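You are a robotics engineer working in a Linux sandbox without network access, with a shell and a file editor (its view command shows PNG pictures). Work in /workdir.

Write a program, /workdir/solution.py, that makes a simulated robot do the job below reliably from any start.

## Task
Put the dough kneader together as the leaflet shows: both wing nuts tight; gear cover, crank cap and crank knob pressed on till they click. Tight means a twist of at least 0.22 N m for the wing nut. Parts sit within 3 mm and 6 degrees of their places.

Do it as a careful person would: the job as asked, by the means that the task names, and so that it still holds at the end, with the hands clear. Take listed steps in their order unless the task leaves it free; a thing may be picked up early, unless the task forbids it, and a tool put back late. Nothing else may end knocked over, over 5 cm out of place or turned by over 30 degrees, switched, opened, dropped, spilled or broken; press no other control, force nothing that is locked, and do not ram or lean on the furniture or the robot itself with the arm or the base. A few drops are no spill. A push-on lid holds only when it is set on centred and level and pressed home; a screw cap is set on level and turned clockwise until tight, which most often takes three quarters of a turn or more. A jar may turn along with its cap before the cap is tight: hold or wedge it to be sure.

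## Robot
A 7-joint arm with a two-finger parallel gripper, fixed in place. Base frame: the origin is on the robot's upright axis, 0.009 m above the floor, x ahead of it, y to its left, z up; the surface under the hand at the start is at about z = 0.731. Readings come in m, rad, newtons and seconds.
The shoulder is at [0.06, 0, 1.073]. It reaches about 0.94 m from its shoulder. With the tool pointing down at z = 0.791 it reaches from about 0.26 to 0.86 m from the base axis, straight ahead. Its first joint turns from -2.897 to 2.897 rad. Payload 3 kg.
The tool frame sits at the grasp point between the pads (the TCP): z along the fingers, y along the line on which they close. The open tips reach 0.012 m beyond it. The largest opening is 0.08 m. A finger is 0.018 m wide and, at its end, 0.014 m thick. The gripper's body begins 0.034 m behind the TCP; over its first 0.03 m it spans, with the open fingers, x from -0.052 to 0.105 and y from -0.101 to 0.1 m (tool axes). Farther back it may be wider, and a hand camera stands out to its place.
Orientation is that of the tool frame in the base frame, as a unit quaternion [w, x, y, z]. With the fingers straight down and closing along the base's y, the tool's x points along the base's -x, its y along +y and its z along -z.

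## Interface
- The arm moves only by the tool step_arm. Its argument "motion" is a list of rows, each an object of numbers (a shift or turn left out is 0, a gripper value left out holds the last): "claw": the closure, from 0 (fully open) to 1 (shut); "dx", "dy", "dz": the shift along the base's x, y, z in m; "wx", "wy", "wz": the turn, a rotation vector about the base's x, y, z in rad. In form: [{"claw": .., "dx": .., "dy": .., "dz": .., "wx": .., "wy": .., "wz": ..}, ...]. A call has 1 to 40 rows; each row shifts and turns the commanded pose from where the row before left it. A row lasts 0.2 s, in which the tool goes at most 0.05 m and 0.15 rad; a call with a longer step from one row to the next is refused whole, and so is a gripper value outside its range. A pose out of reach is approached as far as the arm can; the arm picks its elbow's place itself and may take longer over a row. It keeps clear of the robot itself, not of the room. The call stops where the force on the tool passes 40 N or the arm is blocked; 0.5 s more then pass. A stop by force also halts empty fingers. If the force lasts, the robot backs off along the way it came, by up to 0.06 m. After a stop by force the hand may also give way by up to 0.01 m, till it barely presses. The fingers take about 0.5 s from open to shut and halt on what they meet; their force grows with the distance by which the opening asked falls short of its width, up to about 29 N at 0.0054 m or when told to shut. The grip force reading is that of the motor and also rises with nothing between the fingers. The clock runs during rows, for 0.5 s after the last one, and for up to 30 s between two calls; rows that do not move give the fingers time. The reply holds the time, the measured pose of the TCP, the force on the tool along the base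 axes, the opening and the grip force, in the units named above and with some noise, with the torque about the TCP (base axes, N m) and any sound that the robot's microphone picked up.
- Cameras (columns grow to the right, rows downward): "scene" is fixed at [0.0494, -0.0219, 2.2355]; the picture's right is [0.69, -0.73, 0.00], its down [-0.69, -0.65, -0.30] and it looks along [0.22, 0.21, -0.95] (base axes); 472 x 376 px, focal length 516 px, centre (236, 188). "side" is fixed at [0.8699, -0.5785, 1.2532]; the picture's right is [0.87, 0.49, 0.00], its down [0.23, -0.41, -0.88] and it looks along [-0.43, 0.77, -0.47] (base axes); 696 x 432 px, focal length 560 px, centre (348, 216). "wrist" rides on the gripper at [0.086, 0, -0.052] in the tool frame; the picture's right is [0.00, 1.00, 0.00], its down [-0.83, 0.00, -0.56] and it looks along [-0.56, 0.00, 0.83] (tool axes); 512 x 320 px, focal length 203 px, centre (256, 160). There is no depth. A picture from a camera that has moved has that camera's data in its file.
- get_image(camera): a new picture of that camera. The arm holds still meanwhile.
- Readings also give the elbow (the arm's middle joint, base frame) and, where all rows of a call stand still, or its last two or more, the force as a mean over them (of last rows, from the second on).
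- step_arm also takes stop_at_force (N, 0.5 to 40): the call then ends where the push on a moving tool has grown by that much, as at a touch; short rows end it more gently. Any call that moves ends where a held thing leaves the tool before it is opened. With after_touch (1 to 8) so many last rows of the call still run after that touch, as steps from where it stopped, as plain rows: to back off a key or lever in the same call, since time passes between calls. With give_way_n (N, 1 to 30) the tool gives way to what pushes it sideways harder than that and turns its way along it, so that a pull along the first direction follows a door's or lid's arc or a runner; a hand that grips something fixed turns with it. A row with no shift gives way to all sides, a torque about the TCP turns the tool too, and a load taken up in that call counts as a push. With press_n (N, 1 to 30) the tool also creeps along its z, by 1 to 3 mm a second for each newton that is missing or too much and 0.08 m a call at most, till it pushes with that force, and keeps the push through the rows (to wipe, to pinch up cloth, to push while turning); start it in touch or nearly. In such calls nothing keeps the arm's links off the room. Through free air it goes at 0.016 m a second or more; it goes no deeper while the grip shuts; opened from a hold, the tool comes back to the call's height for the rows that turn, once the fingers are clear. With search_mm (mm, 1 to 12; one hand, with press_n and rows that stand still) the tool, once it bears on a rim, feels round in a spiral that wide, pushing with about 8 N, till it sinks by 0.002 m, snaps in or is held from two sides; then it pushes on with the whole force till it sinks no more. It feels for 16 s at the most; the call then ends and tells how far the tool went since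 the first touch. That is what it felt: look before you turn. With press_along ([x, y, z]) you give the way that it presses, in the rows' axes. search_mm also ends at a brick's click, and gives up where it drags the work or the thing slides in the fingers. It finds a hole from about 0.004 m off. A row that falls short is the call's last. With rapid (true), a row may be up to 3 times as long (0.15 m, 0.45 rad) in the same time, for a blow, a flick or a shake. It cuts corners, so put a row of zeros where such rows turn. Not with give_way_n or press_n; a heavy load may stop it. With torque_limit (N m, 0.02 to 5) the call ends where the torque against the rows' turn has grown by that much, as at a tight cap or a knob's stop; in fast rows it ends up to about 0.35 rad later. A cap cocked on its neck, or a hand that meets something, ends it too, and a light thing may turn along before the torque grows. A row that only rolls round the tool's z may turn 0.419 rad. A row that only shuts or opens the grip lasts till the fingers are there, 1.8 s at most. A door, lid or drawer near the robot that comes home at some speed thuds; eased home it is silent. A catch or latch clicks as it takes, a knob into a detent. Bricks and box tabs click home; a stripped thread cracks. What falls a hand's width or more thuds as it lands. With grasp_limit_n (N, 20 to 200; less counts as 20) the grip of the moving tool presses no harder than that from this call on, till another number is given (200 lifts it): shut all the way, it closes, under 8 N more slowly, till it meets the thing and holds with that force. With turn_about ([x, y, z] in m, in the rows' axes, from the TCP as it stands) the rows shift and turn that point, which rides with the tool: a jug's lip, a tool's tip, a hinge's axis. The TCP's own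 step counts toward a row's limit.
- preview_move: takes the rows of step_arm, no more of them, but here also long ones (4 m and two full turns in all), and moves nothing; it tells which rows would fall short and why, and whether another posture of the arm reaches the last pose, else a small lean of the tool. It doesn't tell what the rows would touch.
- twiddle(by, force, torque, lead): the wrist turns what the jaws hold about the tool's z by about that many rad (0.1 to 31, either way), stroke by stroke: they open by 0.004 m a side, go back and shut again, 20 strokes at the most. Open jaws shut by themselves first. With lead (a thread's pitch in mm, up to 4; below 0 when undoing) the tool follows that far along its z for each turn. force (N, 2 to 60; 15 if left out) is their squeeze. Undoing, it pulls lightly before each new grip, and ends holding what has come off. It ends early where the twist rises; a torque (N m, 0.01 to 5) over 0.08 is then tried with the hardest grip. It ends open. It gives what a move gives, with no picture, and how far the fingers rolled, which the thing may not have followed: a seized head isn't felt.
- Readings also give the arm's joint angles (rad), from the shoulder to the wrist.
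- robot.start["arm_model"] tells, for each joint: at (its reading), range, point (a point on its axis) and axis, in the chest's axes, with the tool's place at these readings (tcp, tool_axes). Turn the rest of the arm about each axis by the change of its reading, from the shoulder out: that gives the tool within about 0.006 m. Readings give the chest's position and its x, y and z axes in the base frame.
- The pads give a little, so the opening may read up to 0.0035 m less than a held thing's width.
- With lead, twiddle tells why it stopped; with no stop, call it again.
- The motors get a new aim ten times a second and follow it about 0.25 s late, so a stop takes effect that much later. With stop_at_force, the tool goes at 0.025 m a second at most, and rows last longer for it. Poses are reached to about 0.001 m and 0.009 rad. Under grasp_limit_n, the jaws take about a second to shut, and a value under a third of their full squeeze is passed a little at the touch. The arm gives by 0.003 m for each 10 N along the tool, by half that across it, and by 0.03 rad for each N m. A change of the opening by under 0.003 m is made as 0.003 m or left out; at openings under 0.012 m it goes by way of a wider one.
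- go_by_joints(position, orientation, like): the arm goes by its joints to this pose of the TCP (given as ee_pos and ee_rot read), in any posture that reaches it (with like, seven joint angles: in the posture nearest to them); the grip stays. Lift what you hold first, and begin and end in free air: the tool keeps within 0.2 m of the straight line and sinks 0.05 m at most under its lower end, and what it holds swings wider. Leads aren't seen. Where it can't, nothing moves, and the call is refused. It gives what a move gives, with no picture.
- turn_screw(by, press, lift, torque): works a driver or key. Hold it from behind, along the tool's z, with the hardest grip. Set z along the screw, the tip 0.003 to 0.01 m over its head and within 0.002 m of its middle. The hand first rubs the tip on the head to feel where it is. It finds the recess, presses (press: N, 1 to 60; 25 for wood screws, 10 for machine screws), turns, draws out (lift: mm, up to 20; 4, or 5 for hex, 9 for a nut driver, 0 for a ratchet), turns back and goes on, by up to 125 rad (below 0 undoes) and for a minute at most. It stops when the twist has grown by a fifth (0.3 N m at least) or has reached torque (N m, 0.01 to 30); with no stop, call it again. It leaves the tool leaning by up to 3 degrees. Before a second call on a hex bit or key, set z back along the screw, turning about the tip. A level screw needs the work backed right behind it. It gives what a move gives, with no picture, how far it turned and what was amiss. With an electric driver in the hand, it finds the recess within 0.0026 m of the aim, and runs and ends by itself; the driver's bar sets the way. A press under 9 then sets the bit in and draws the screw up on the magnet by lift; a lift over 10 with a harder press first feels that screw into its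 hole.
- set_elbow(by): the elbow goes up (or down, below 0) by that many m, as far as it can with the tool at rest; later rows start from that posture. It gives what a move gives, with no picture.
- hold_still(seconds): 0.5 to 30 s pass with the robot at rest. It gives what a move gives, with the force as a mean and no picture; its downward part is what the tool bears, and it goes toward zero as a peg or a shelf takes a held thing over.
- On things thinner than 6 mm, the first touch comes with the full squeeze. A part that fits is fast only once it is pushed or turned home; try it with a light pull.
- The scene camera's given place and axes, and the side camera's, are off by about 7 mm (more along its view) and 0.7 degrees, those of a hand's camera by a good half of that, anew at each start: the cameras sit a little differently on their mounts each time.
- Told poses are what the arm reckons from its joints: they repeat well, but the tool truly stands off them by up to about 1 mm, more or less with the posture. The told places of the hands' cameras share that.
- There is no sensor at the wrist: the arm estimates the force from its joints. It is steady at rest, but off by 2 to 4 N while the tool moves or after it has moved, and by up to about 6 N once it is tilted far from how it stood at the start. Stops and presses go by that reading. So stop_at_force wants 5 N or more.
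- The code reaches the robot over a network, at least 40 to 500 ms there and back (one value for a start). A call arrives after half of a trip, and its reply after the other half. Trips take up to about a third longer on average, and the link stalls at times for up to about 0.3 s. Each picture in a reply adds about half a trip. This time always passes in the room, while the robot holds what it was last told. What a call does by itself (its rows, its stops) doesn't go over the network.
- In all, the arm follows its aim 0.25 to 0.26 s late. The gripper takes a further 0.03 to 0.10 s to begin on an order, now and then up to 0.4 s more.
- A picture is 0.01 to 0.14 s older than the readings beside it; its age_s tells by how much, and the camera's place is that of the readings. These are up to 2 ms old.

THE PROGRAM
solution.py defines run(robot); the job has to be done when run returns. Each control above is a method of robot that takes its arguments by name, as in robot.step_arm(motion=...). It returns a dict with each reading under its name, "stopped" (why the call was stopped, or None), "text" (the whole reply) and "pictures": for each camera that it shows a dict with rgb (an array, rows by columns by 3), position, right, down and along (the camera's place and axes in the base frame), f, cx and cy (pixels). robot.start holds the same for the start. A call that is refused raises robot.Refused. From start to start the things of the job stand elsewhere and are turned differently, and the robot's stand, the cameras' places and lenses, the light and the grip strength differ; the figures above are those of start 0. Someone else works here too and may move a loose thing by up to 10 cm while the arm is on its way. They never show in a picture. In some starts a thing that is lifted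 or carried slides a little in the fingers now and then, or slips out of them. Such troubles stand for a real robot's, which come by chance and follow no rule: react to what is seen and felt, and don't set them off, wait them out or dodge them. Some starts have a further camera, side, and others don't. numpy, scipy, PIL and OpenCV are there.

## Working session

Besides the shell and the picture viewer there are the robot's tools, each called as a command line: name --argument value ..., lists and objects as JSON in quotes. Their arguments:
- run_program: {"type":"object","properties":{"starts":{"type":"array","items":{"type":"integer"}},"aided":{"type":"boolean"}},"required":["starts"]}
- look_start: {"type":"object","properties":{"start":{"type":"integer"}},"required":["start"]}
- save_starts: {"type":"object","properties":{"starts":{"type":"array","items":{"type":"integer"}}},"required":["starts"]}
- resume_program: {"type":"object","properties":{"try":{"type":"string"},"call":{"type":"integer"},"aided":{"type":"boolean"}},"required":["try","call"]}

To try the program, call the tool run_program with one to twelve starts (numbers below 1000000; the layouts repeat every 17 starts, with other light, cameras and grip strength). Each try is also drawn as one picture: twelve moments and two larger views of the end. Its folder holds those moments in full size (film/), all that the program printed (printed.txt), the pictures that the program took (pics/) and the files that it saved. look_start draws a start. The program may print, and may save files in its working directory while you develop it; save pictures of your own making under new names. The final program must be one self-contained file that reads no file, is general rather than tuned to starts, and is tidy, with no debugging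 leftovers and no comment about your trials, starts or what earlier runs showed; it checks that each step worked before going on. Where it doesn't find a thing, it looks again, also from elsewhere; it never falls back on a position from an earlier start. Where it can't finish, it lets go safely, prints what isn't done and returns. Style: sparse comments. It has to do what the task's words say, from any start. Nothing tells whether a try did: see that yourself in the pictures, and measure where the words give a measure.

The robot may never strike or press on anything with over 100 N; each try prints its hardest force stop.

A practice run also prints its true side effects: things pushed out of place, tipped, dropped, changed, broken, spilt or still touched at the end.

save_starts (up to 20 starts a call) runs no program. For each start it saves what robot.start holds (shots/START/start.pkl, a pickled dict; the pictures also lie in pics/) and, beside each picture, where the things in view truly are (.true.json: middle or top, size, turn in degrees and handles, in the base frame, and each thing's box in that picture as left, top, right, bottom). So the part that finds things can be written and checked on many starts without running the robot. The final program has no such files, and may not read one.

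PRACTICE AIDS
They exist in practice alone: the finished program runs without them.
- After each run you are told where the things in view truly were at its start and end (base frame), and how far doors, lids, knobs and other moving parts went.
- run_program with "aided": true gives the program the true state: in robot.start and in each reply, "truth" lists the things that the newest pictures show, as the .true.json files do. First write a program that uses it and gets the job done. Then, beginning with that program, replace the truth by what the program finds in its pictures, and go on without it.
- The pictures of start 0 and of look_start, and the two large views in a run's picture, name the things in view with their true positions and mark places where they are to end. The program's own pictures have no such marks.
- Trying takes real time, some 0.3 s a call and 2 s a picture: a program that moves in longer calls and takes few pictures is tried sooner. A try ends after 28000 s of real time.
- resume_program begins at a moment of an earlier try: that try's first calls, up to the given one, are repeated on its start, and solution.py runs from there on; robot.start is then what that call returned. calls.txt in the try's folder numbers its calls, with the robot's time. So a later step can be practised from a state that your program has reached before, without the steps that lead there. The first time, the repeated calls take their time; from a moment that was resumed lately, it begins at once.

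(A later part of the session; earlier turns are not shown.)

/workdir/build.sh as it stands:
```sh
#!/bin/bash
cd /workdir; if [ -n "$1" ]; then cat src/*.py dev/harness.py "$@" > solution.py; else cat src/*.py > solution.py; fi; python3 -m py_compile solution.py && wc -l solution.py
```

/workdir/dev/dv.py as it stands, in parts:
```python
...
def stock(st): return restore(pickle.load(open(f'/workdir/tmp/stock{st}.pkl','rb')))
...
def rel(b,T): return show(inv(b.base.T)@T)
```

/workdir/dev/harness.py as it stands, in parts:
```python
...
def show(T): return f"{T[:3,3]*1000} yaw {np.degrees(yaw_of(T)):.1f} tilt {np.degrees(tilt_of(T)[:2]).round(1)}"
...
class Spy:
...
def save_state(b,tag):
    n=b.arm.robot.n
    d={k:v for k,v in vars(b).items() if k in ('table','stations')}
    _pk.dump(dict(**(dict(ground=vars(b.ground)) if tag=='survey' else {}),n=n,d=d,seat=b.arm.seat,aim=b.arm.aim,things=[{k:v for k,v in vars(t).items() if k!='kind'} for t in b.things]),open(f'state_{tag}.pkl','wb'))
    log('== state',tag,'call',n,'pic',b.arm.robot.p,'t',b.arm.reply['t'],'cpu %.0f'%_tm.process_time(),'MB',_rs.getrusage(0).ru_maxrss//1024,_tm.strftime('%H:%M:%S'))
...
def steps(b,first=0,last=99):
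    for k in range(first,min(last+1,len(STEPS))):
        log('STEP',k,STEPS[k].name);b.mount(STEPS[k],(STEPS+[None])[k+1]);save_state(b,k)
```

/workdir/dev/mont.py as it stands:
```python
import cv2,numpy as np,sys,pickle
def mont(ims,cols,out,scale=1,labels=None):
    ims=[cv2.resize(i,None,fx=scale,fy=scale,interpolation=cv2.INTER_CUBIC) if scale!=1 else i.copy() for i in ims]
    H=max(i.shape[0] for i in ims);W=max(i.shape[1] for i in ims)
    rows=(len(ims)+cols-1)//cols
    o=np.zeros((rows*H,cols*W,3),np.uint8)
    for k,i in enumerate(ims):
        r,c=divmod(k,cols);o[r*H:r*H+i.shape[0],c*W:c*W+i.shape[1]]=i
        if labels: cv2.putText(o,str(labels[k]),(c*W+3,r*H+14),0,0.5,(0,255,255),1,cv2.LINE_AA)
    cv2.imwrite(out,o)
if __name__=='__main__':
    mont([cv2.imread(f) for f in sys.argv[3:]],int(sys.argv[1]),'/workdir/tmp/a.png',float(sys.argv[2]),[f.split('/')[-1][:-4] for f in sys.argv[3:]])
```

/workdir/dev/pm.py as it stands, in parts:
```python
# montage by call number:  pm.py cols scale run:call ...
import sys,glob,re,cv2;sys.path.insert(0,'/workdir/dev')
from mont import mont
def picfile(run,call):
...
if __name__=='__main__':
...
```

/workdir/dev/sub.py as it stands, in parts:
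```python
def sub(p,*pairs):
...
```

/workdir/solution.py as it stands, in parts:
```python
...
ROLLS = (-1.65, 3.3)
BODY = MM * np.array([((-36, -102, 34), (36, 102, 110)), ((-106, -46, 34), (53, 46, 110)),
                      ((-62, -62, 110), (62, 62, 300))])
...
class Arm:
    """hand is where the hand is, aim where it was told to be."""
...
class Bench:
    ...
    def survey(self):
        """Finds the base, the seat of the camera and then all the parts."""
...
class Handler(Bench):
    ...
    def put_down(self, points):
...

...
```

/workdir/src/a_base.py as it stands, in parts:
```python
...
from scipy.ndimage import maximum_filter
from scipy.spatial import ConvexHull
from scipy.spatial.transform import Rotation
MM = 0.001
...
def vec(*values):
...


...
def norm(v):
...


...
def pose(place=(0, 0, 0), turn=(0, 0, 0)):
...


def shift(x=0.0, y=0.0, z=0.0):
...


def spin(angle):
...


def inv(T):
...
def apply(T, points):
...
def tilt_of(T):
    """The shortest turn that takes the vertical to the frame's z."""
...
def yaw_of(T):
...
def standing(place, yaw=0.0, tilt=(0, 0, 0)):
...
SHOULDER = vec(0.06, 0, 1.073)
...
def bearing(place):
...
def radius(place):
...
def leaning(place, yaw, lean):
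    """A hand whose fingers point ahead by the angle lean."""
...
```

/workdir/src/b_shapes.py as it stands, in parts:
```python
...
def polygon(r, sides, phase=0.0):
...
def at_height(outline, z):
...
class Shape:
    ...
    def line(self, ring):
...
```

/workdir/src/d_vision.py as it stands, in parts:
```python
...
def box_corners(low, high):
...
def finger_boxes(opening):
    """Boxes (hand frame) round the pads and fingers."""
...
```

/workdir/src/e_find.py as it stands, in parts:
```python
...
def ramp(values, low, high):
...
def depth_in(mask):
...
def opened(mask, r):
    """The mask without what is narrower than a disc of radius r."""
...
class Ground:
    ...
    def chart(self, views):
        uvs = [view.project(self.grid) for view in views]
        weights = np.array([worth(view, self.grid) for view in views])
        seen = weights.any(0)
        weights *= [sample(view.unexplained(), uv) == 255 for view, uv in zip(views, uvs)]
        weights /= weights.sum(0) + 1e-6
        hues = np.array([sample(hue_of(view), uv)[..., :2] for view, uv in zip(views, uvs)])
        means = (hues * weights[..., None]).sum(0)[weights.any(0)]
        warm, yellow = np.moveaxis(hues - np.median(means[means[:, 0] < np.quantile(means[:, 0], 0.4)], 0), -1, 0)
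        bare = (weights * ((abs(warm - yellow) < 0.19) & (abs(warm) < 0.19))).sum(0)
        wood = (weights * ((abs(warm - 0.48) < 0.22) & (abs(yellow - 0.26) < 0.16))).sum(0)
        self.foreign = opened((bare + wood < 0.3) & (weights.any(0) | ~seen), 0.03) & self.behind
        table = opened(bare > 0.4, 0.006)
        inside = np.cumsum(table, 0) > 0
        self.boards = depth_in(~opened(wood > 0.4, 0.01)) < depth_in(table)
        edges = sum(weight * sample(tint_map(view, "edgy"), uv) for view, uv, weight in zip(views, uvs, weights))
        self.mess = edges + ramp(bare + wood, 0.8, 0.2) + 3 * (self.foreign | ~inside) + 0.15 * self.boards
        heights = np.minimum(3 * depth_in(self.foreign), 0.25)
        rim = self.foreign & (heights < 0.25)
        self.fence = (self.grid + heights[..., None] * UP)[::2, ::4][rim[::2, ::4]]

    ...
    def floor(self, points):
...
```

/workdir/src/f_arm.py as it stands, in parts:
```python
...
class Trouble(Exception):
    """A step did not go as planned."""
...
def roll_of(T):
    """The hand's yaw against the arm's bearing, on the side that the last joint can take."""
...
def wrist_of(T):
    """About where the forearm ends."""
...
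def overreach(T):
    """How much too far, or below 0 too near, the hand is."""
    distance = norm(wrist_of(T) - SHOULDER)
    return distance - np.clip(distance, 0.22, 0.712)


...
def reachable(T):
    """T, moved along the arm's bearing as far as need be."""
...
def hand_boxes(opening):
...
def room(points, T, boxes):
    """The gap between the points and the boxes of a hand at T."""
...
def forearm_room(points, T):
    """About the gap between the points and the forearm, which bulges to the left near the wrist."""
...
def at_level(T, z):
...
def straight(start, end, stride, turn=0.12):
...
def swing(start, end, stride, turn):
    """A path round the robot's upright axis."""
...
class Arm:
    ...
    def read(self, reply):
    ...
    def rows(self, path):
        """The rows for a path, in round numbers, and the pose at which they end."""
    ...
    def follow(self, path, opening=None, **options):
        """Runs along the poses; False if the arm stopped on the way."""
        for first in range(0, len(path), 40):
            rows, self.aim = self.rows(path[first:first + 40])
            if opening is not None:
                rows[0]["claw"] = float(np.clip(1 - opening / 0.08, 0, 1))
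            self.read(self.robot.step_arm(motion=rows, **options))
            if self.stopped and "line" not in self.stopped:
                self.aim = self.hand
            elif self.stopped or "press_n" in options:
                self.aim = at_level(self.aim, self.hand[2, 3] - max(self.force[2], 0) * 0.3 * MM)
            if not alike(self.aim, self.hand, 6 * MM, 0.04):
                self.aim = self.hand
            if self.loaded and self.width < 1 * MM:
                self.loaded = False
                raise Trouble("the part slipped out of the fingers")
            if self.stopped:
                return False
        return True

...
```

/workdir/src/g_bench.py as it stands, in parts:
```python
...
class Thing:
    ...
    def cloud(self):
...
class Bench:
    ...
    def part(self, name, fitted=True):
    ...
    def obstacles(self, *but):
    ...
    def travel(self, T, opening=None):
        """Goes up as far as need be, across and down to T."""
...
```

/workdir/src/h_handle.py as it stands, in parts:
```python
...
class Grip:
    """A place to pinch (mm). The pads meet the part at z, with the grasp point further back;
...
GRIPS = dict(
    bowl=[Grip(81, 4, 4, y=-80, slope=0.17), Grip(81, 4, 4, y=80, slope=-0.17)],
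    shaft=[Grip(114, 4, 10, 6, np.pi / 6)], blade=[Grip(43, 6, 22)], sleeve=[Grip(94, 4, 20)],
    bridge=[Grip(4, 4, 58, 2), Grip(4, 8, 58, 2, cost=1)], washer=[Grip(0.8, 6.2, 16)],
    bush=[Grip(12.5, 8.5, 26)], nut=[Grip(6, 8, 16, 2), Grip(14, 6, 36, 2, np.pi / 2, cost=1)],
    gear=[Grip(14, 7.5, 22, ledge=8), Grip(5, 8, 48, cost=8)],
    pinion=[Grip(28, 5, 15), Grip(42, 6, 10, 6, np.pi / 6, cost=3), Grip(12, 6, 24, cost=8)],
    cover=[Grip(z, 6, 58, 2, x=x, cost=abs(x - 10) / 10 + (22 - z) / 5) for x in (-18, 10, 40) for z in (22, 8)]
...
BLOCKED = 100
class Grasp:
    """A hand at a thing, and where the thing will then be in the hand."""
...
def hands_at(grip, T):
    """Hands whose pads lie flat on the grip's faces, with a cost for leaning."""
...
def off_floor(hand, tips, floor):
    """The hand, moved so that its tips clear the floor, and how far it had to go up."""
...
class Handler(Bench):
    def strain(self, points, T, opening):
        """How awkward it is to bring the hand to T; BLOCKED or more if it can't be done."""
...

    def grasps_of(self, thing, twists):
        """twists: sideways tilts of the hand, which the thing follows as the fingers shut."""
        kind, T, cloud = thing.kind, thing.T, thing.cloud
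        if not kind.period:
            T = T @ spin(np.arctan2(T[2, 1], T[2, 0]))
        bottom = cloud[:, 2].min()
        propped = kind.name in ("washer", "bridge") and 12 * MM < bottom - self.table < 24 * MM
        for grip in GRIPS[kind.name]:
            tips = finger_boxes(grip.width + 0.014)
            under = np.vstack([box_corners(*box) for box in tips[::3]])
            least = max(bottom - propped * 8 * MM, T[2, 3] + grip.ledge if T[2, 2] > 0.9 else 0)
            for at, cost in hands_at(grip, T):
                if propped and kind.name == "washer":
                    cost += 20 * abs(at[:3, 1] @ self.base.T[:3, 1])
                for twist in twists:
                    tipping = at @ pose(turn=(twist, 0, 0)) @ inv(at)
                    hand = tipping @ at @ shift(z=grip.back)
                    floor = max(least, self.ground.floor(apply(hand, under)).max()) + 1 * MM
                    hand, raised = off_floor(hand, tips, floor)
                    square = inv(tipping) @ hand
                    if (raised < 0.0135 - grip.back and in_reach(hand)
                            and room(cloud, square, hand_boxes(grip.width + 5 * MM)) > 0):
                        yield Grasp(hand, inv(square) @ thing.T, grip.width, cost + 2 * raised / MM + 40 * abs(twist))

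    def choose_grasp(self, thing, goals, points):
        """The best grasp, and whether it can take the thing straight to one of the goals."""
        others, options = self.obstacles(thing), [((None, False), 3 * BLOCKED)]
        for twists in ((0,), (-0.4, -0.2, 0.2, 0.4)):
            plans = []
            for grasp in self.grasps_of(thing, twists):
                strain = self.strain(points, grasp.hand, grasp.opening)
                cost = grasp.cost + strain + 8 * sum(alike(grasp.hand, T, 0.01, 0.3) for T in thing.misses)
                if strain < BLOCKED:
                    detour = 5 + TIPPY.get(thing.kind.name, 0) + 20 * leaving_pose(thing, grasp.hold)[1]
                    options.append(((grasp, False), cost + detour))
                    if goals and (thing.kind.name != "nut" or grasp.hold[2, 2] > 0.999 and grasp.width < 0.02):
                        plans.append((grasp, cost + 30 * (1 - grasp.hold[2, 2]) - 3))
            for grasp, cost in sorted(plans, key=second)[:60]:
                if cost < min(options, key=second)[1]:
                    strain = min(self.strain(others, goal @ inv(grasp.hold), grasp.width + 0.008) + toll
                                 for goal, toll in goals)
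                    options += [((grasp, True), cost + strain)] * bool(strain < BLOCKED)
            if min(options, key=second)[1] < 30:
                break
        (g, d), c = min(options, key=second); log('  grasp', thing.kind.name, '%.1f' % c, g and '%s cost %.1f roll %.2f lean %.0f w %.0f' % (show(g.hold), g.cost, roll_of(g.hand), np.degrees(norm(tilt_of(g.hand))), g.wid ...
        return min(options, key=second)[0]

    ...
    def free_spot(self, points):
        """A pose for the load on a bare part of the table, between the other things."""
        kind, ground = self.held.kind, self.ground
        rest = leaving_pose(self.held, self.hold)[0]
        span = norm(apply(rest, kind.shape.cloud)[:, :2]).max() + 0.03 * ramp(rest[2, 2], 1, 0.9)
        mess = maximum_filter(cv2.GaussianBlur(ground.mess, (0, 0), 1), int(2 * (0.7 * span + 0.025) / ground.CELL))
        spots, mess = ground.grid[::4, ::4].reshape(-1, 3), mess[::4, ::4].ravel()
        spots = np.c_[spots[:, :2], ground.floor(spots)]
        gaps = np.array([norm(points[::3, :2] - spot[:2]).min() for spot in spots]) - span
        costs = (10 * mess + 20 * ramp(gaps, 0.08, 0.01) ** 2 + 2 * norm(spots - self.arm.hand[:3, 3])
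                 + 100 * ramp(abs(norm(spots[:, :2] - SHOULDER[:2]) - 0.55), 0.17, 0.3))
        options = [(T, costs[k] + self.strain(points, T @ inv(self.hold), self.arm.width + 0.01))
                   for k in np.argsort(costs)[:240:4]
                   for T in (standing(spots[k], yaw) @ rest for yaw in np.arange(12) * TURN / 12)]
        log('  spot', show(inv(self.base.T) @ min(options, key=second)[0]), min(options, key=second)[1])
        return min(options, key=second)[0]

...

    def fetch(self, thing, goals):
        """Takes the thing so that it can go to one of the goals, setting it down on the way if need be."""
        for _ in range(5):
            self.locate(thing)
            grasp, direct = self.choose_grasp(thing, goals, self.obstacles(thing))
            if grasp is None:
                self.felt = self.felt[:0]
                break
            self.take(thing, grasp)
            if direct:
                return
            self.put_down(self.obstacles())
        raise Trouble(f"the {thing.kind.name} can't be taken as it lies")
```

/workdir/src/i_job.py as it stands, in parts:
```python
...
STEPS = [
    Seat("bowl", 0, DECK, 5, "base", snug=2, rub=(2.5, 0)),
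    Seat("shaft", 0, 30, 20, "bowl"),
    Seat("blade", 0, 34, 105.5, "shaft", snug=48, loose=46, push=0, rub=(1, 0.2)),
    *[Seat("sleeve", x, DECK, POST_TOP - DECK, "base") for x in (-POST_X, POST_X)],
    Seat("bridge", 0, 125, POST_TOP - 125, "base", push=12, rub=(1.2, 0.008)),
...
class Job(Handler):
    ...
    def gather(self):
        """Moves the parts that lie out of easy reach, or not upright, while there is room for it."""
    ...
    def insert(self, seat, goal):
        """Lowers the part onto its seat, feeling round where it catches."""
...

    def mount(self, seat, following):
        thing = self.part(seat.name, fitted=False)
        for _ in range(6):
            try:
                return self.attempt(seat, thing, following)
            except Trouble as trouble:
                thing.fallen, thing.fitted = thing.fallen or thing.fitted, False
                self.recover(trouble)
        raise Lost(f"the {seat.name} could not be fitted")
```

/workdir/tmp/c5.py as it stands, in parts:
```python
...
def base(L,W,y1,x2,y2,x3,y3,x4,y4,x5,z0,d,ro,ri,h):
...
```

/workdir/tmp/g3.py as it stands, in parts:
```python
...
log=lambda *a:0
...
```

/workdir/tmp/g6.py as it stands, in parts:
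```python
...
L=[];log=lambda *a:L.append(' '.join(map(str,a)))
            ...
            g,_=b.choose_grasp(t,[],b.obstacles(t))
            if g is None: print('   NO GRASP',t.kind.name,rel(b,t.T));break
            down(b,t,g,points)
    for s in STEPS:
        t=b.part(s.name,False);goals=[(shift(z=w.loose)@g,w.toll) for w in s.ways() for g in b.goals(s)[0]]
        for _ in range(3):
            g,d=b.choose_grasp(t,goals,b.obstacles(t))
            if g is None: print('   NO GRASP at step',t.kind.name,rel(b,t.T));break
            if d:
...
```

```bash
cd /workdir && cat > tmp/g7.py <<'E'
exec(open('/workdir/dev/dv.py').read())
ir=in_reach
def why(b,t,tw=(0,-.2,.2,-.4,.4,-.55,.55),n=6):
    global in_reach
    in_reach=lambda T:True;P=b.obstacles(t);R=[]
    for g in b.grasps_of(t,tw):
        T=g.hand
        if not ROLLS[0]<roll_of(T)<ROLLS[1] or abs(overreach(T))>.03: continue
        c=apply(T,np.vstack([box_corners(*x) for x in BODY]))
        R.append((-abs(overreach(T))*1e3,room(P,T,hand_boxes(g.opening))*1e3,(c[:,2]-b.ground.floor(c)).min()*1e3,forearm_room(P,T)*1e3,g.cost,roll_of(T),np.degrees(norm(tilt_of(T))),g.width*1e3,g.hold[2,3]*1e3))
    R=np.array(R);print(t.kind.name,'r %.3f'%radius(t.middle),'bearing %.0f'%np.degrees(bearing(t.middle)-yaw_of(b.base.T)),len(R));in_reach=ir
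    if len(R): print(R[np.argsort(-R[:,:4].min(1))[:n]].round(1))
if __name__=='__main__':
    b=stock(13);print(apply(inv(b.base.T),SHOULDER));why(b,b.part('cover',False));why(b,b.part('pinion',False))
    b=stock(12);why(b,b.part('cover',False))
    b=stock(0);t=[t for t in b.things if t.kind.name=='nut'][1];print(t.T[2],t.cloud[:,2].min()-b.table);why(b,t)
E
python3 tmp/g7.py
```

```text
[-0.02 -0.62  0.34]
cover r 0.892 bearing 64 38
[[-15.9 -13.    3.4 -16.3  29.5   2.   42.2  58.  -34.3]
 [-16.3 -11.4   5.9  -9.   29.4   2.   38.5  58.  -34.2]
 [-16.3 -11.4 -12.1  -9.   29.4  -1.2  38.5  58.  -34.2]
 [-17.2  -9.6   9.9   2.   31.6   1.9  33.1  58.  -34.6]
 [-17.2  -9.6   2.4   2.   31.6  -1.2  33.1  58.  -34.6]
 [-18.7  -7.1  13.4  11.3  32.5  -1.3  29.1  58.  -34.1]]
pinion r 0.889 bearing 71 580
[[ -6.8  13.8  14.6  -5.2  27.6   0.9  34.6  10.  -46.6]
 [ -8.9  11.5  18.5  -4.4  26.8   2.   32.4  10.  -47.6]
 [ -8.9  11.5  18.5  -4.4  26.8  -1.1  32.4  10.  -47.6]
 [ -9.6   9.8  20.3  -2.7  22.3   0.8  31.4  10.  -44.9]
 [-10.2  35.5 -10.   -2.6  27.2   3.1  49.2  15.  -26.4]
 [-10.5  33.5   4.7 -10.3  20.7   3.2  41.   15.  -27.9]]
cover r 0.867 bearing 66 55
[[ -0.   -2.9  22.5  20.   13.6   0.7  18.8  58.  -37.6]
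 [ -5.9  19.1  23.3  20.   29.6   0.8  22.9  58.  -32.9]
 [ -7.2  -6.7  18.3  20.    6.3   0.8  22.   58.  -41.4]
 [ -0.   -8.5   9.1  20.   14.3   0.7  24.7  58.  -41.4]
 [ -7.1  -3.4  -9.    9.2  31.2   0.6  37.1  58.  -19.4]
 [-10.    8.6  34.7  20.   12.8   0.8  13.9  58.  -33.4]]
[-0.02 -0.73 -0.69  0.74] -0.0006969804500802645
nut r 0.652 bearing 38 0
```

```bash
cd /workdir && cat > tmp/p1.py <<'E'
def run(robot):
    arm=Arm(robot)
    for yaw,lean in ((0,0),(0,.35),(0,.6),(3.1,-.5),(3.1,-.75),(1.5,0)):
        T0=leaning(vec(.75,0.0,0.98),yaw,lean)
        if yaw==1.5: T0=T0@pose(turn=(-.4,0,0))
        arm.follow(swing(arm.aim,T0,.08,.3)+[T0],rapid=True)
        T=at_level(T0,0.79);path=straight(T0,T,.05)+[shift(x)@T for x in np.arange(.09,.23,.004)]
        o=robot.preview_move(motion=arm.rows(path)[0]);print(yaw,lean,o['text'][:420])
        print([(k+1,round(norm(wrist_of(P)-SHOULDER),4)) for k,P in enumerate(path) if .708<norm(wrist_of(P)-SHOULDER)<.735])
    T0=leaning(vec(.8,0.0,0.98),0,.5);arm.follow(swing(arm.aim,T0,.08,.3)+[T0],rapid=True)
    for x in np.arange(.1,.2,.002):
        P=shift(x)@T0;d=norm(wrist_of(P)-SHOULDER)
        if .708<d<.724:
            arm.line(P);print(round(d,4),show(inv(P)@arm.hand),arm.stopped,arm.reply['joint angles'])
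E
./build.sh tmp/p1.py
```

```text
1828 solution.py
```

run_program --starts '[4]'

```text
start 4: the program ran to its end; ended at 27 s after 21 calls; force stops 0; side effects: none; picture: runs/024_start4/film.png
truly, at the start (base frame, m): kneader base middle [0.506, 0.173, 0.818], turned -59.0 degrees; kneader bowl middle [0.349, 0.558, 0.8], turned -122.0 degrees; drive shaft middle [0.382, 0.343, 0.82], turned -57.0 degrees; dough blade middle [0.227, 0.413, 0.78], turned -141.0 degrees; pillar sleeve middle [0.491, 0.414, 0.807], turned -57.0 degrees; pillar sleeve middle [0.436, 0.379, 0.807], turned -57.0 degrees; kneader bridge middle [0.71, -0.153, 0.781], turned 33.0 degrees; post washer middle [0.5, -0.069, 0.763], turned -57.0 degrees; post washer middle [0.53, -0.115, 0.763], turned -57.0 degrees; brass bush middle [0.664, -0.099, 0.763], turned -57.0 degrees; large gear middle [0.559, -0.06, 0.764], turned 55.0 degrees; steel pinion middle [0.428, -0.032, 0.775], turned -106.0 degrees; kneader crank middle [0.665, 0.008, 0.768], turned -57.0 degrees; breaker rod middle [0.254, 0.338, 0.795], turned -57.0 degrees; water dripper middle [0.38, 0.075, 0.769], turned 105.0 degrees; wing nut middle [0.623, -0.13, 0.764], turned -19.0 degrees
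truly, at the end (base frame, m): kneader base middle [0.506, 0.173, 0.818], turned -59.0 degrees; kneader bowl middle [0.349, 0.558, 0.8], turned -122.0 degrees; drive shaft middle [0.382, 0.343, 0.82], turned -57.0 degrees; dough blade middle [0.227, 0.413, 0.78], turned -141.0 degrees; pillar sleeve middle [0.491, 0.414, 0.807], turned -57.0 degrees; pillar sleeve middle [0.436, 0.379, 0.807], turned -57.0 degrees; kneader bridge middle [0.71, -0.153, 0.781], turned 33.0 degrees; post washer middle [0.53, -0.115, 0.763], turned -57.0 degrees; brass bush middle [0.664, -0.099, 0.763], turned -57.0 degrees; large gear middle [0.559, -0.06, 0.764], turned 55.0 degrees; steel pinion middle [0.428, -0.032, 0.775], turned -106.0 degrees; kneader crank middle [0.665, 0.008, 0.768], turned -57.0 degrees; breaker rod middle [0.254, 0.338, 0.795], turned -57.0 degrees; water dripper middle [0.38, 0.075, 0.769], turned 105.0 degrees; wing nut middle [0.623, -0.13, 0.764], turned -19.0 degrees; wing nut middle [0.563, -0.141, 0.764], turned 94.0 degrees
d; no clear posture reaches the last pose from here)
[(23, np.float64(0.7084)), (24, np.float64(0.7123)), (25, np.float64(0.7163)), (26, np.float64(0.7202)), (27, np.float64(0.7242)), (28, np.float64(0.7281)), (29, np.float64(0.732))]
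0 0.6 would fall short: row 34, 35, 36, 37, 38, 39 (row 34: the arm is stretched; short by 0.005 m and 0.0 rad; no clear posture reaches the last pose from here)
[(30, np.float64(0.7092)), (31, np.float64(0.7131)), (32, np.float64(0.717)), (33, np.float64(0.7209)), (34, np.float64(0.7248)), (35, np.float64(0.7287)), (36, np.float64(0.7326))]
3.1 -0.5 would fall short: row 32, 33, 34, 35, 36, 37, 38, 39 (row 32: the arm is stretched; short by 0.006 m and 0.0 rad; no clear posture reaches the last pose from here)
[(28, np.float64(0.7102)), (29, np.float64(0.7142)), (30, np.float64(0.7181)), (31, np.float64(0.722)), (32, np.float64(0.7259)), (33, np.float64(0.7298)), (34, np.float64(0.7338))]
3.1 -0.75 would fall short: row 36, 37, 38, 39 (row 36: the arm is stretched; short by 0.005 m and 0.0 rad; no clear posture reaches the last pose from here)
[(32, np.float64(0.7089)), (33, np.float64(0.7128)), (34, np.float64(0.7166)), (35, np.float64(0.7205)), (36, np.float64(0.7243)), (37, np.float64(0.7282)), (38, np.float64(0.7321))]
1.5 0 would fall short: row 29, 30, 31, 32, 33, 34, 35, 36, 37, 38, 39 (row 29: the arm is stretched; short by 0.006 m and 0.0 rad; no clear posture reaches the last pose from here)
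[(25, np.float64(0.7099)), (26, np.float64(0.7138)), (27, np.float64(0.7177)), (28, np.float64(0.7217)), (29, np.float64(0.7256)), (30, np.float64(0.7296)), (31, np.float64(0.7335))]
0.7091 [-1.03 -0.4  -0.01] yaw 0.0 tilt [-0.1  0.2] None [0.058, 1.063, -0.12, 0.815, 0.127, 0.771, -0.044]
0.7111 [-0.66 -0.7   0.25] yaw 0.0 tilt [-0.1  0. ] None [0.054, 1.082, -0.12, 0.778, 0.127, 0.785, -0.042]
0.713 [-0.49  0.4  -0.07] yaw 0.1 tilt [-0.2  0. ] None [0.052, 1.105, -0.12, 0.737, 0.126, 0.806, -0.038]
0.715 [-0.36 -0.4  -0.03] yaw 0.1 tilt [-0.2  0.2] None [0.049, 1.133, -0.119, 0.686, 0.126, 0.829, -0.037]
0.717 [-0.33  0.    0.86] yaw 0.0 tilt [-0.1  0. ] None [0.045, 1.157, -0.119, 0.641, 0.124, 0.848, -0.033]
0.719 [-0.16 -0.1   0.54] yaw 0.0 tilt [-0.1  0. ] None [0.038, 1.21, -0.117, 0.545, 0.122, 0.892, -0.028]
0.721 [-1.96 -0.1   1.41] yaw 0.0 tilt [-0.1  0. ] None [0.038, 1.21, -0.117, 0.546, 0.122, 0.892, -0.028]
0.723 [-3.72 -0.1   2.37] yaw 0.0 tilt [-0.1  0. ] None [0.038, 1.21, -0.117, 0.546, 0.122, 0.892, -0.028]
```

```bash
cd /workdir && python3 - <<'E'
import sys;sys.path.insert(0,'dev')
from sub import sub
sub('src/f_arm.py',('0.22, 0.712','0.22, 0.7175'))
sub('src/e_find.py',('''        table = opened(bare > 0.4, 0.006)
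        inside = np.cumsum(table, 0) > 0
        self.boards = depth_in(~opened(wood > 0.4, 0.01)) < depth_in(table)
''','''        off_table, off_wood = ~opened(bare > 0.4, 0.006), ~opened(wood > 0.4, 0.006)
        self.boards = (depth_in(off_wood) < depth_in(off_table)) & ~opened(off_wood, 0.05)
        outline = cv2.convexHull(cv2.findNonZero(np.uint8(opened(bare > 0.4, 0.012))))
        inland = depth_in(np.pad(cv2.fillConvexPoly(np.zeros(bare.shape, np.uint8), outline, 1), 1))[1:-1, 1:-1]
'''),('3 * (self.foreign | ~inside) + 0.15 * self.boards','ramp(inland, 0.07, 0) ** 2 + 0.15 * self.boards'))
s=open('src/h_handle.py').read()
a=s.index('    def grasps_of(');b=s.index('    def choose_grasp(')
s=s[:a]+'''    def grasps_of(self, thing, makeshifts):
        """A makeshift is a sideways tilt, which the thing follows as the fingers shut, and a step back."""
        kind, T, cloud = thing.kind, thing.T, thing.cloud
        if not kind.period:
            T = T @ spin(np.arctan2(T[2, 1], T[2, 0]))
        bottom = cloud[:, 2].min()
        propped = kind.name in ("washer", "bridge") and 12 * MM < bottom - self.table < 24 * MM
        for grip in GRIPS[kind.name]:
            tips = finger_boxes(grip.width + 0.014)
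            under = np.vstack([box_corners(*box) for box in tips[::3]])
            least = max(bottom - propped * 8 * MM, T[2, 3] + grip.ledge if T[2, 2] > 0.9 else 0, self.table)
            for at, cost in hands_at(grip, T):
                if propped and kind.name == "washer":
                    cost += 20 * abs(at[:3, 1] @ self.base.T[:3, 1])
                for twist, step in makeshifts:
                    tipping = at @ pose(turn=(np.clip(twist, -0.016 / grip.width, 0.016 / grip.width), 0, 0)) @ inv(at)
                    hand = tipping @ at @ shift(step, 0, grip.back)
                    floor = max(least, self.ground.floor(apply(hand, under)).max()) + 1 * MM
                    hand, raised = off_floor(hand, tips, floor)
                    square = inv(tipping) @ hand
                    if (raised < 0.0135 - grip.back and abs((inv(at) @ square)[0, 3]) < 8 * MM and in_reach(hand)
                            and room(cloud, square, hand_boxes(grip.width + 5 * MM)) > 0):
                        yield Grasp(hand, inv(square) @ thing.T, grip.width,
                                    cost + (2 * raised + abs(step)) / MM + 40 * abs(twist))

'''+s[b:]
open('src/h_handle.py','w').write(s)
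sub('src/h_handle.py',('for twists in ((0,), (-0.4, -0.2, 0.2, 0.4)):','for makeshifts in ([(0, 0)], MAKESHIFTS):'),('grasps_of(thing, twists)','grasps_of(thing, makeshifts)'),
('TIPPY =','MAKESHIFTS = [(-0.4, 0), (-0.2, 0), (0.2, 0), (0.4, 0), (0, -5 * MM), (0, 5 * MM)]\nTIPPY ='),
('Grip(42, 6, 10, 6, np.pi / 6, cost=3), ','Grip(43, 7, 10, 6, np.pi / 6, cost=3), Grip(53, 8, 7, cost=9), '),
('''        options = [(T, costs[k] + self.strain(points, T @ inv(self.hold), self.arm.width + 0.01))
''','''        grip = GRIPS[kind.name][0]
        options = [(T, costs[k] + self.strain(points, T @ inv(self.hold), self.arm.width + 0.01)
                    + min(self.strain(points, standing(spots[k], yaw_of(T)) @ frame @ shift(z=grip.back), 0.08)
                          for frame in grip.frames[::len(grip.frames) // 2]))
'''),
('''    def fetch(''','''    def drag(self, thing):
        """Draws a thing that can't be taken towards open ground, with the shut fingers on its top."""
        arm, points, cloud = self.arm, self.obstacles(thing), thing.cloud
        top = cloud[cloud[:, 2] > cloud[:, 2].max() - 4 * MM]
        tree, ways = cKDTree(points[points[:, 2] < thing.top[2] + 0.03, :2]), []
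        for way in at_height(polygon(0.045, 16), 0):
            gaps = [tree.query((cloud + part * way)[:, :2])[0].min() for part in (0.3, 0.6, 1)]
            uphill = self.ground.floor(cloud + way).max() > max(self.ground.floor(cloud).max(), cloud[:, 2].min() + 4 * MM)
            ways.append((way, 10 * (ramp(np.array(gaps), 0.08, 0) ** 3).sum() + 15 * uphill
                         + 1000 * (radius(thing.middle + way) - 0.55) ** 2))
        hands = [leaning(top.mean(0) * 0.4 + spot * 0.6, bearing(spot) + roll, lean) @ shift(z=12 * MM)
                 for spot in (top.mean(0), min(top, key=radius)) for roll in np.arange(-3, 7) * np.pi / 6
                 for lean in (-0.6, -0.3, 0, 0.3, 0.5)]
        hand, way, cost = min(((hand, way, cost + 10 * norm(tilt_of(hand)) + self.strain(points, pose(way) @ hand, 0))
                               for hand in hands if self.strain(points, hand, 0) < BLOCKED
                               for way, cost in sorted(ways, key=second)[:4]), key=lambda plan: plan[2], default=[None] * 3)
        if hand is None:
            raise Trouble(f"the {thing.kind.name} can't be reached")
        log('  drag', show(inv(thing.T) @ hand), way @ self.base.T[:3, :3] * 1000, cost)
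        self.travel(reachable(shift(z=0.025) @ hand), 0)
        arm.line(shift(z=-0.01) @ hand, 2 * MM, stop_at_force=7)
        arm.line(pose(way) @ arm.aim, 2 * MM, press_n=7, press_along=[0, 0, -1])
        arm.line(reachable(shift(z=0.04) @ arm.aim))
        thing.T, thing.fallen = pose(way) @ thing.T, True

    def fetch('''),
('''                self.felt = self.felt[:0]
                break
''','''                self.felt = self.felt[:0]
                self.drag(thing)
                continue
'''))
sub('src/a_base.py',('import ConvexHull','import ConvexHull, cKDTree'))
s=open('tmp/g6.py').read()
s=s.replace("if g is None: print('   NO GRASP at step',t.kind.name,rel(b,t.T));break","if g is None:\n                b.travel=b.arm.line=lambda *a,**k:0\n                try: b.drag(t);print(t.kind.name,L[-1]);continue\n                except Trouble as e: print('   NO GRASP at step',e,rel(b,t.T));break")
open('tmp/g6.py','w').write(s)
E
(python3 tmp/g3.py 0,1,2,3,5,6 > tmp/l1 2>&1 & python3 tmp/g3.py 7,8,11,12,13,15 > tmp/l2 2>&1; wait); grep -h -i -A3 'error\|NONE' tmp/l1 tmp/l2;(python3 tmp/g6.py 0,3,6 > tmp/l1 2>&1 & python3 tmp/g6.py 12,13 > tmp/l2 2>&1; wait); cat tmp/l1 tmp/l2 | sed 's/  */ /g' | cut -c1-190
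```

```text
## 0
 nut 21.5 [ 0.38 -0.27 -23.54] yaw 90.0 tilt 0.0 cost 16.1 roll -0.99 lean 7 w 36 False | spot [ 532. -140. -0.] yaw -164.9 tilt 0.0 1.4851250106681901
 nut 44.2 [ 6.05 0.08 -5.85] yaw 90.0 tilt 111.3 cost 11.6 roll 2.57 lean 22 w 36 False | spot [104.68 209.94 11.77] yaw -104.9 tilt 71.2 2.8618541739820356
 40s
## 3
 cover 10.7 [ 19.66 0. -20.05] yaw -180.0 tilt 30.0 cost 4.1 roll 3.45 lean 30 w 58 False | spot [534.33 -93.25 -0. ] yaw -102.3 tilt 0.0 2.971409290936233
 crank 5.2 [ 0. 0. -14.5] yaw -180.0 tilt 0.0 cost 0.0 roll 1.57 lean 0 w 22 False | spot [-578.48 -269.75 8. ] yaw 17.7 tilt 0.0 15.17254578108024
 nut 6.7 [ 0. 0. -20.] yaw -90.0 tilt 0.0 cost 1.0 roll 1.56 lean 0 w 36 False | spot [496. 4. -0.] yaw -42.3 tilt 0.0 9.100531636021138
 45s
## 6
 crank 5.2 [ 0. -0. -14.5] yaw -180.0 tilt 0.0 cost 0.0 roll -0.78 lean 0 w 22 False | spot [558.8 -84.12 -0. ] yaw -95.0 tilt 0.0 5.337212440136095
 gear 13.8 [ 12.57 0. -20.62] yaw 165.0 tilt 30.0 cost 6.4 roll 3.30 lean 30 w 22 False | spot [-416. -248. 8.] yaw -5.0 tilt 0.0 14.104545988771273
 39s
## 12
 dear grasp cover 13.9 [ 33.85 0. -41.38] yaw 180.0 tilt 22.0 cost 11.3 roll 0.78 lean 22 w 58 True
 31s
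## 13
 NO GRASP cover [363.57 181.09 3.5 ] yaw -13.3 tilt 7.4
 nut 6.6 [ 0. 0. -20.] yaw -90.0 tilt 0.0 cost 1.0 roll 1.94 lean 0 w 36 False | spot [-500. -116. 0.] yaw 3.6 tilt 0.0 2.309166489363463
 nut 47.5 [ 13.99 -0.91 -12.14] yaw -90.0 tilt 87.9 cost 22.9 roll -1.16 lean 9 w 36 False | spot [ 514.96 -140.32 10.86] yaw 93.6 tilt 39.2 12.916401510284487
 pinion 22.0 [-30.4 0. -51.42] yaw -30.0 tilt 35.0 cost 13.7 roll -0.12 lean 35 w 7 False | spot [-392. -104. 8.] yaw 93.6 tilt 0.0 6.553719013424809
 via
 nut 8.3 [ 6.56 -0. -13.82] yaw -180.0 tilt 15.0 cost 2.6 roll 0.87 lean 15 w 16 False | spot [-500. -116. 0.] yaw 63.6 tilt 0.0 1.7255572632217078
cover drag [ -6.59 -33.93 40.93] yaw 109.6 tilt 36.0 [-25.1 -37.35 0. ] 94.17848723155669
cover drag [ -7.26 -31.97 42.14] yaw 110.1 tilt 24.5 [-25.1 -37.35 0. ] 67.55535185979542
 47s
```

```bash
cd /workdir && python3 - <<'E'
import sys;sys.path.insert(0,'dev')
from sub import sub
sub('src/e_find.py',('self.mess = edges + ramp(bare + wood, 0.8, 0.2) + ramp(inland, 0.07, 0) ** 2 + 0.15 * self.boards','self.mess = edges + ramp(bare + wood, 0.6, 0) + 0.15 * self.boards + 9 * np.exp(-inland / 0.008)'))
sub('src/f_arm.py',('''        for first in range(0, len(path), 40):
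''','''        scale = 3 if options.get("rapid") else 1
        path = [T for ends in zip([self.aim] + path, path) for T in straight(*ends, 0.049 * scale, 0.147 * scale)]
        for first in range(0, len(path), 40):
'''))
open('src/i_job.py','a').write('''
    def retire(self):
        """Sets down what is still held and takes the hand clear."""
        if self.held and self.arm.loaded:
            self.put_down(self.obstacles())
        self.arm.line(reachable(shift(z=0.06) @ self.arm.aim))


def run(robot):
    job, to_do = Job(robot), list(STEPS)
    try:
        job.survey()
        log(save_state(job, 'survey'))
        job.gather()
        while to_do:
            log('STEP', len(STEPS) - len(to_do), to_do[0].name, save_state(job, len(STEPS) - len(to_do) - 1))
            job.mount(*to_do[:2])
            to_do.pop(0)
    except (Trouble, robot.Refused) as trouble:
        print(f"Stopped: {trouble}.")
        log('FAILED\\n', trouble)
    with contextlib.suppress(Trouble, robot.Refused):
        job.retire()
    print("Not fitted: " + ", ".join(seat.name for seat in to_do) if to_do else "The kneader is put together.")
    log('' if to_do else 'ALL DONE')
''')
sub('src/i_job.py',('def mount(self, seat, following):','def mount(self, seat, following=None):'))
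E
cat > tmp/full.py <<'E'
_run=run
def run(robot):
    try: _run(Spy(robot))
    except Exception:
        import traceback;log('FAILED',traceback.format_exc())
E
sed -i 's/b.mount(STEPS\[k\],(STEPS+\[None\])\[k+1\])/b.mount(*STEPS[k:k+2])/' dev/harness.py
(python3 tmp/g3.py 3, > tmp/l1 2>&1 & python3 tmp/g3.py 6, > tmp/l2 2>&1; wait);(python3 tmp/g6.py 3, > tmp/l1 2>&1 & python3 tmp/g6.py 6, > tmp/l2 2>&1; wait); cat tmp/l1 tmp/l2 | sed 's/  */ /g' | cut -c1-190; ./build.sh tmp/full.py; python3 -m pyflakes solution.py 2>&1 | head
```

```text
## 3
 cover 10.7 [ 19.66 0. -20.05] yaw -180.0 tilt 30.0 cost 4.1 roll 3.45 lean 30 w 58 False | spot [535.86 -60.6 -0. ] yaw -42.3 tilt 0.0 2.2635929840317397
 crank 5.2 [ 0. 0. -14.5] yaw -180.0 tilt 0.0 cost 0.0 roll 1.57 lean 0 w 22 False | spot [ 498.48 -139.69 -0. ] yaw 47.7 tilt 0.0 23.02326003585956
 nut 6.7 [ 0. 0. -20.] yaw -90.0 tilt 0.0 cost 1.0 roll 1.56 lean 0 w 36 False | spot [244. -80. 8.] yaw -72.3 tilt 0.0 13.14162160360285
 53s
## 6
 crank 5.2 [ 0. -0. -14.5] yaw -180.0 tilt 0.0 cost 0.0 roll -0.78 lean 0 w 22 False | spot [558.8 -84.12 -0. ] yaw -95.0 tilt 0.0 4.043275024682217
 gear 13.8 [ 12.57 0. -20.62] yaw 165.0 tilt 30.0 cost 6.4 roll 3.30 lean 30 w 22 False | spot [-164. -128. 8.] yaw 115.0 tilt 0.0 16.42537933767739
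 44s
1878 solution.py
python3.13: No module named pyflakes
```

```bash
cd /workdir && sed -i 's/SHOULDER\[:2\]) - 0.55), 0.17, 0.3))/SHOULDER[:2]) - 0.55), 0.22, 0.4))/' src/h_handle.py; (python3 tmp/g6.py 3, > tmp/l1 2>&1 & python3 tmp/g6.py 6, > tmp/l2 2>&1; wait); cat tmp/l1 tmp/l2 | sed 's/  */ /g' | cut -c1-190; ./build.sh tmp/full.py
```

```text
## 3
 cover 10.7 [ 19.66 0. -20.05] yaw -180.0 tilt 30.0 cost 4.1 roll 3.45 lean 30 w 58 False | spot [535.86 -60.6 -0. ] yaw -42.3 tilt 0.0 2.2635929840317397
 crank 5.2 [ 0. 0. -14.5] yaw -180.0 tilt 0.0 cost 0.0 roll 1.57 lean 0 w 22 False | spot [ 90.25 202.48 -0. ] yaw -72.3 tilt 0.0 4.773439945092519
 nut 6.7 [ 0. 0. -20.] yaw -90.0 tilt 0.0 cost 1.0 roll 1.56 lean 0 w 36 False | spot [-80. 172. -0.] yaw 77.7 tilt 0.0 10.2195282551234
 50s
## 6
 crank 5.2 [ 0. -0. -14.5] yaw -180.0 tilt 0.0 cost 0.0 roll -0.78 lean 0 w 22 False | spot [558.8 -84.12 -0. ] yaw -95.0 tilt 0.0 4.043275024682217
 gear 13.8 [ 12.57 0. -20.62] yaw 165.0 tilt 30.0 cost 6.4 roll 3.30 lean 30 w 22 False | spot [112. 160. -0.] yaw 145.0 tilt 0.0 5.755905412919937
 44s
1878 solution.py
```

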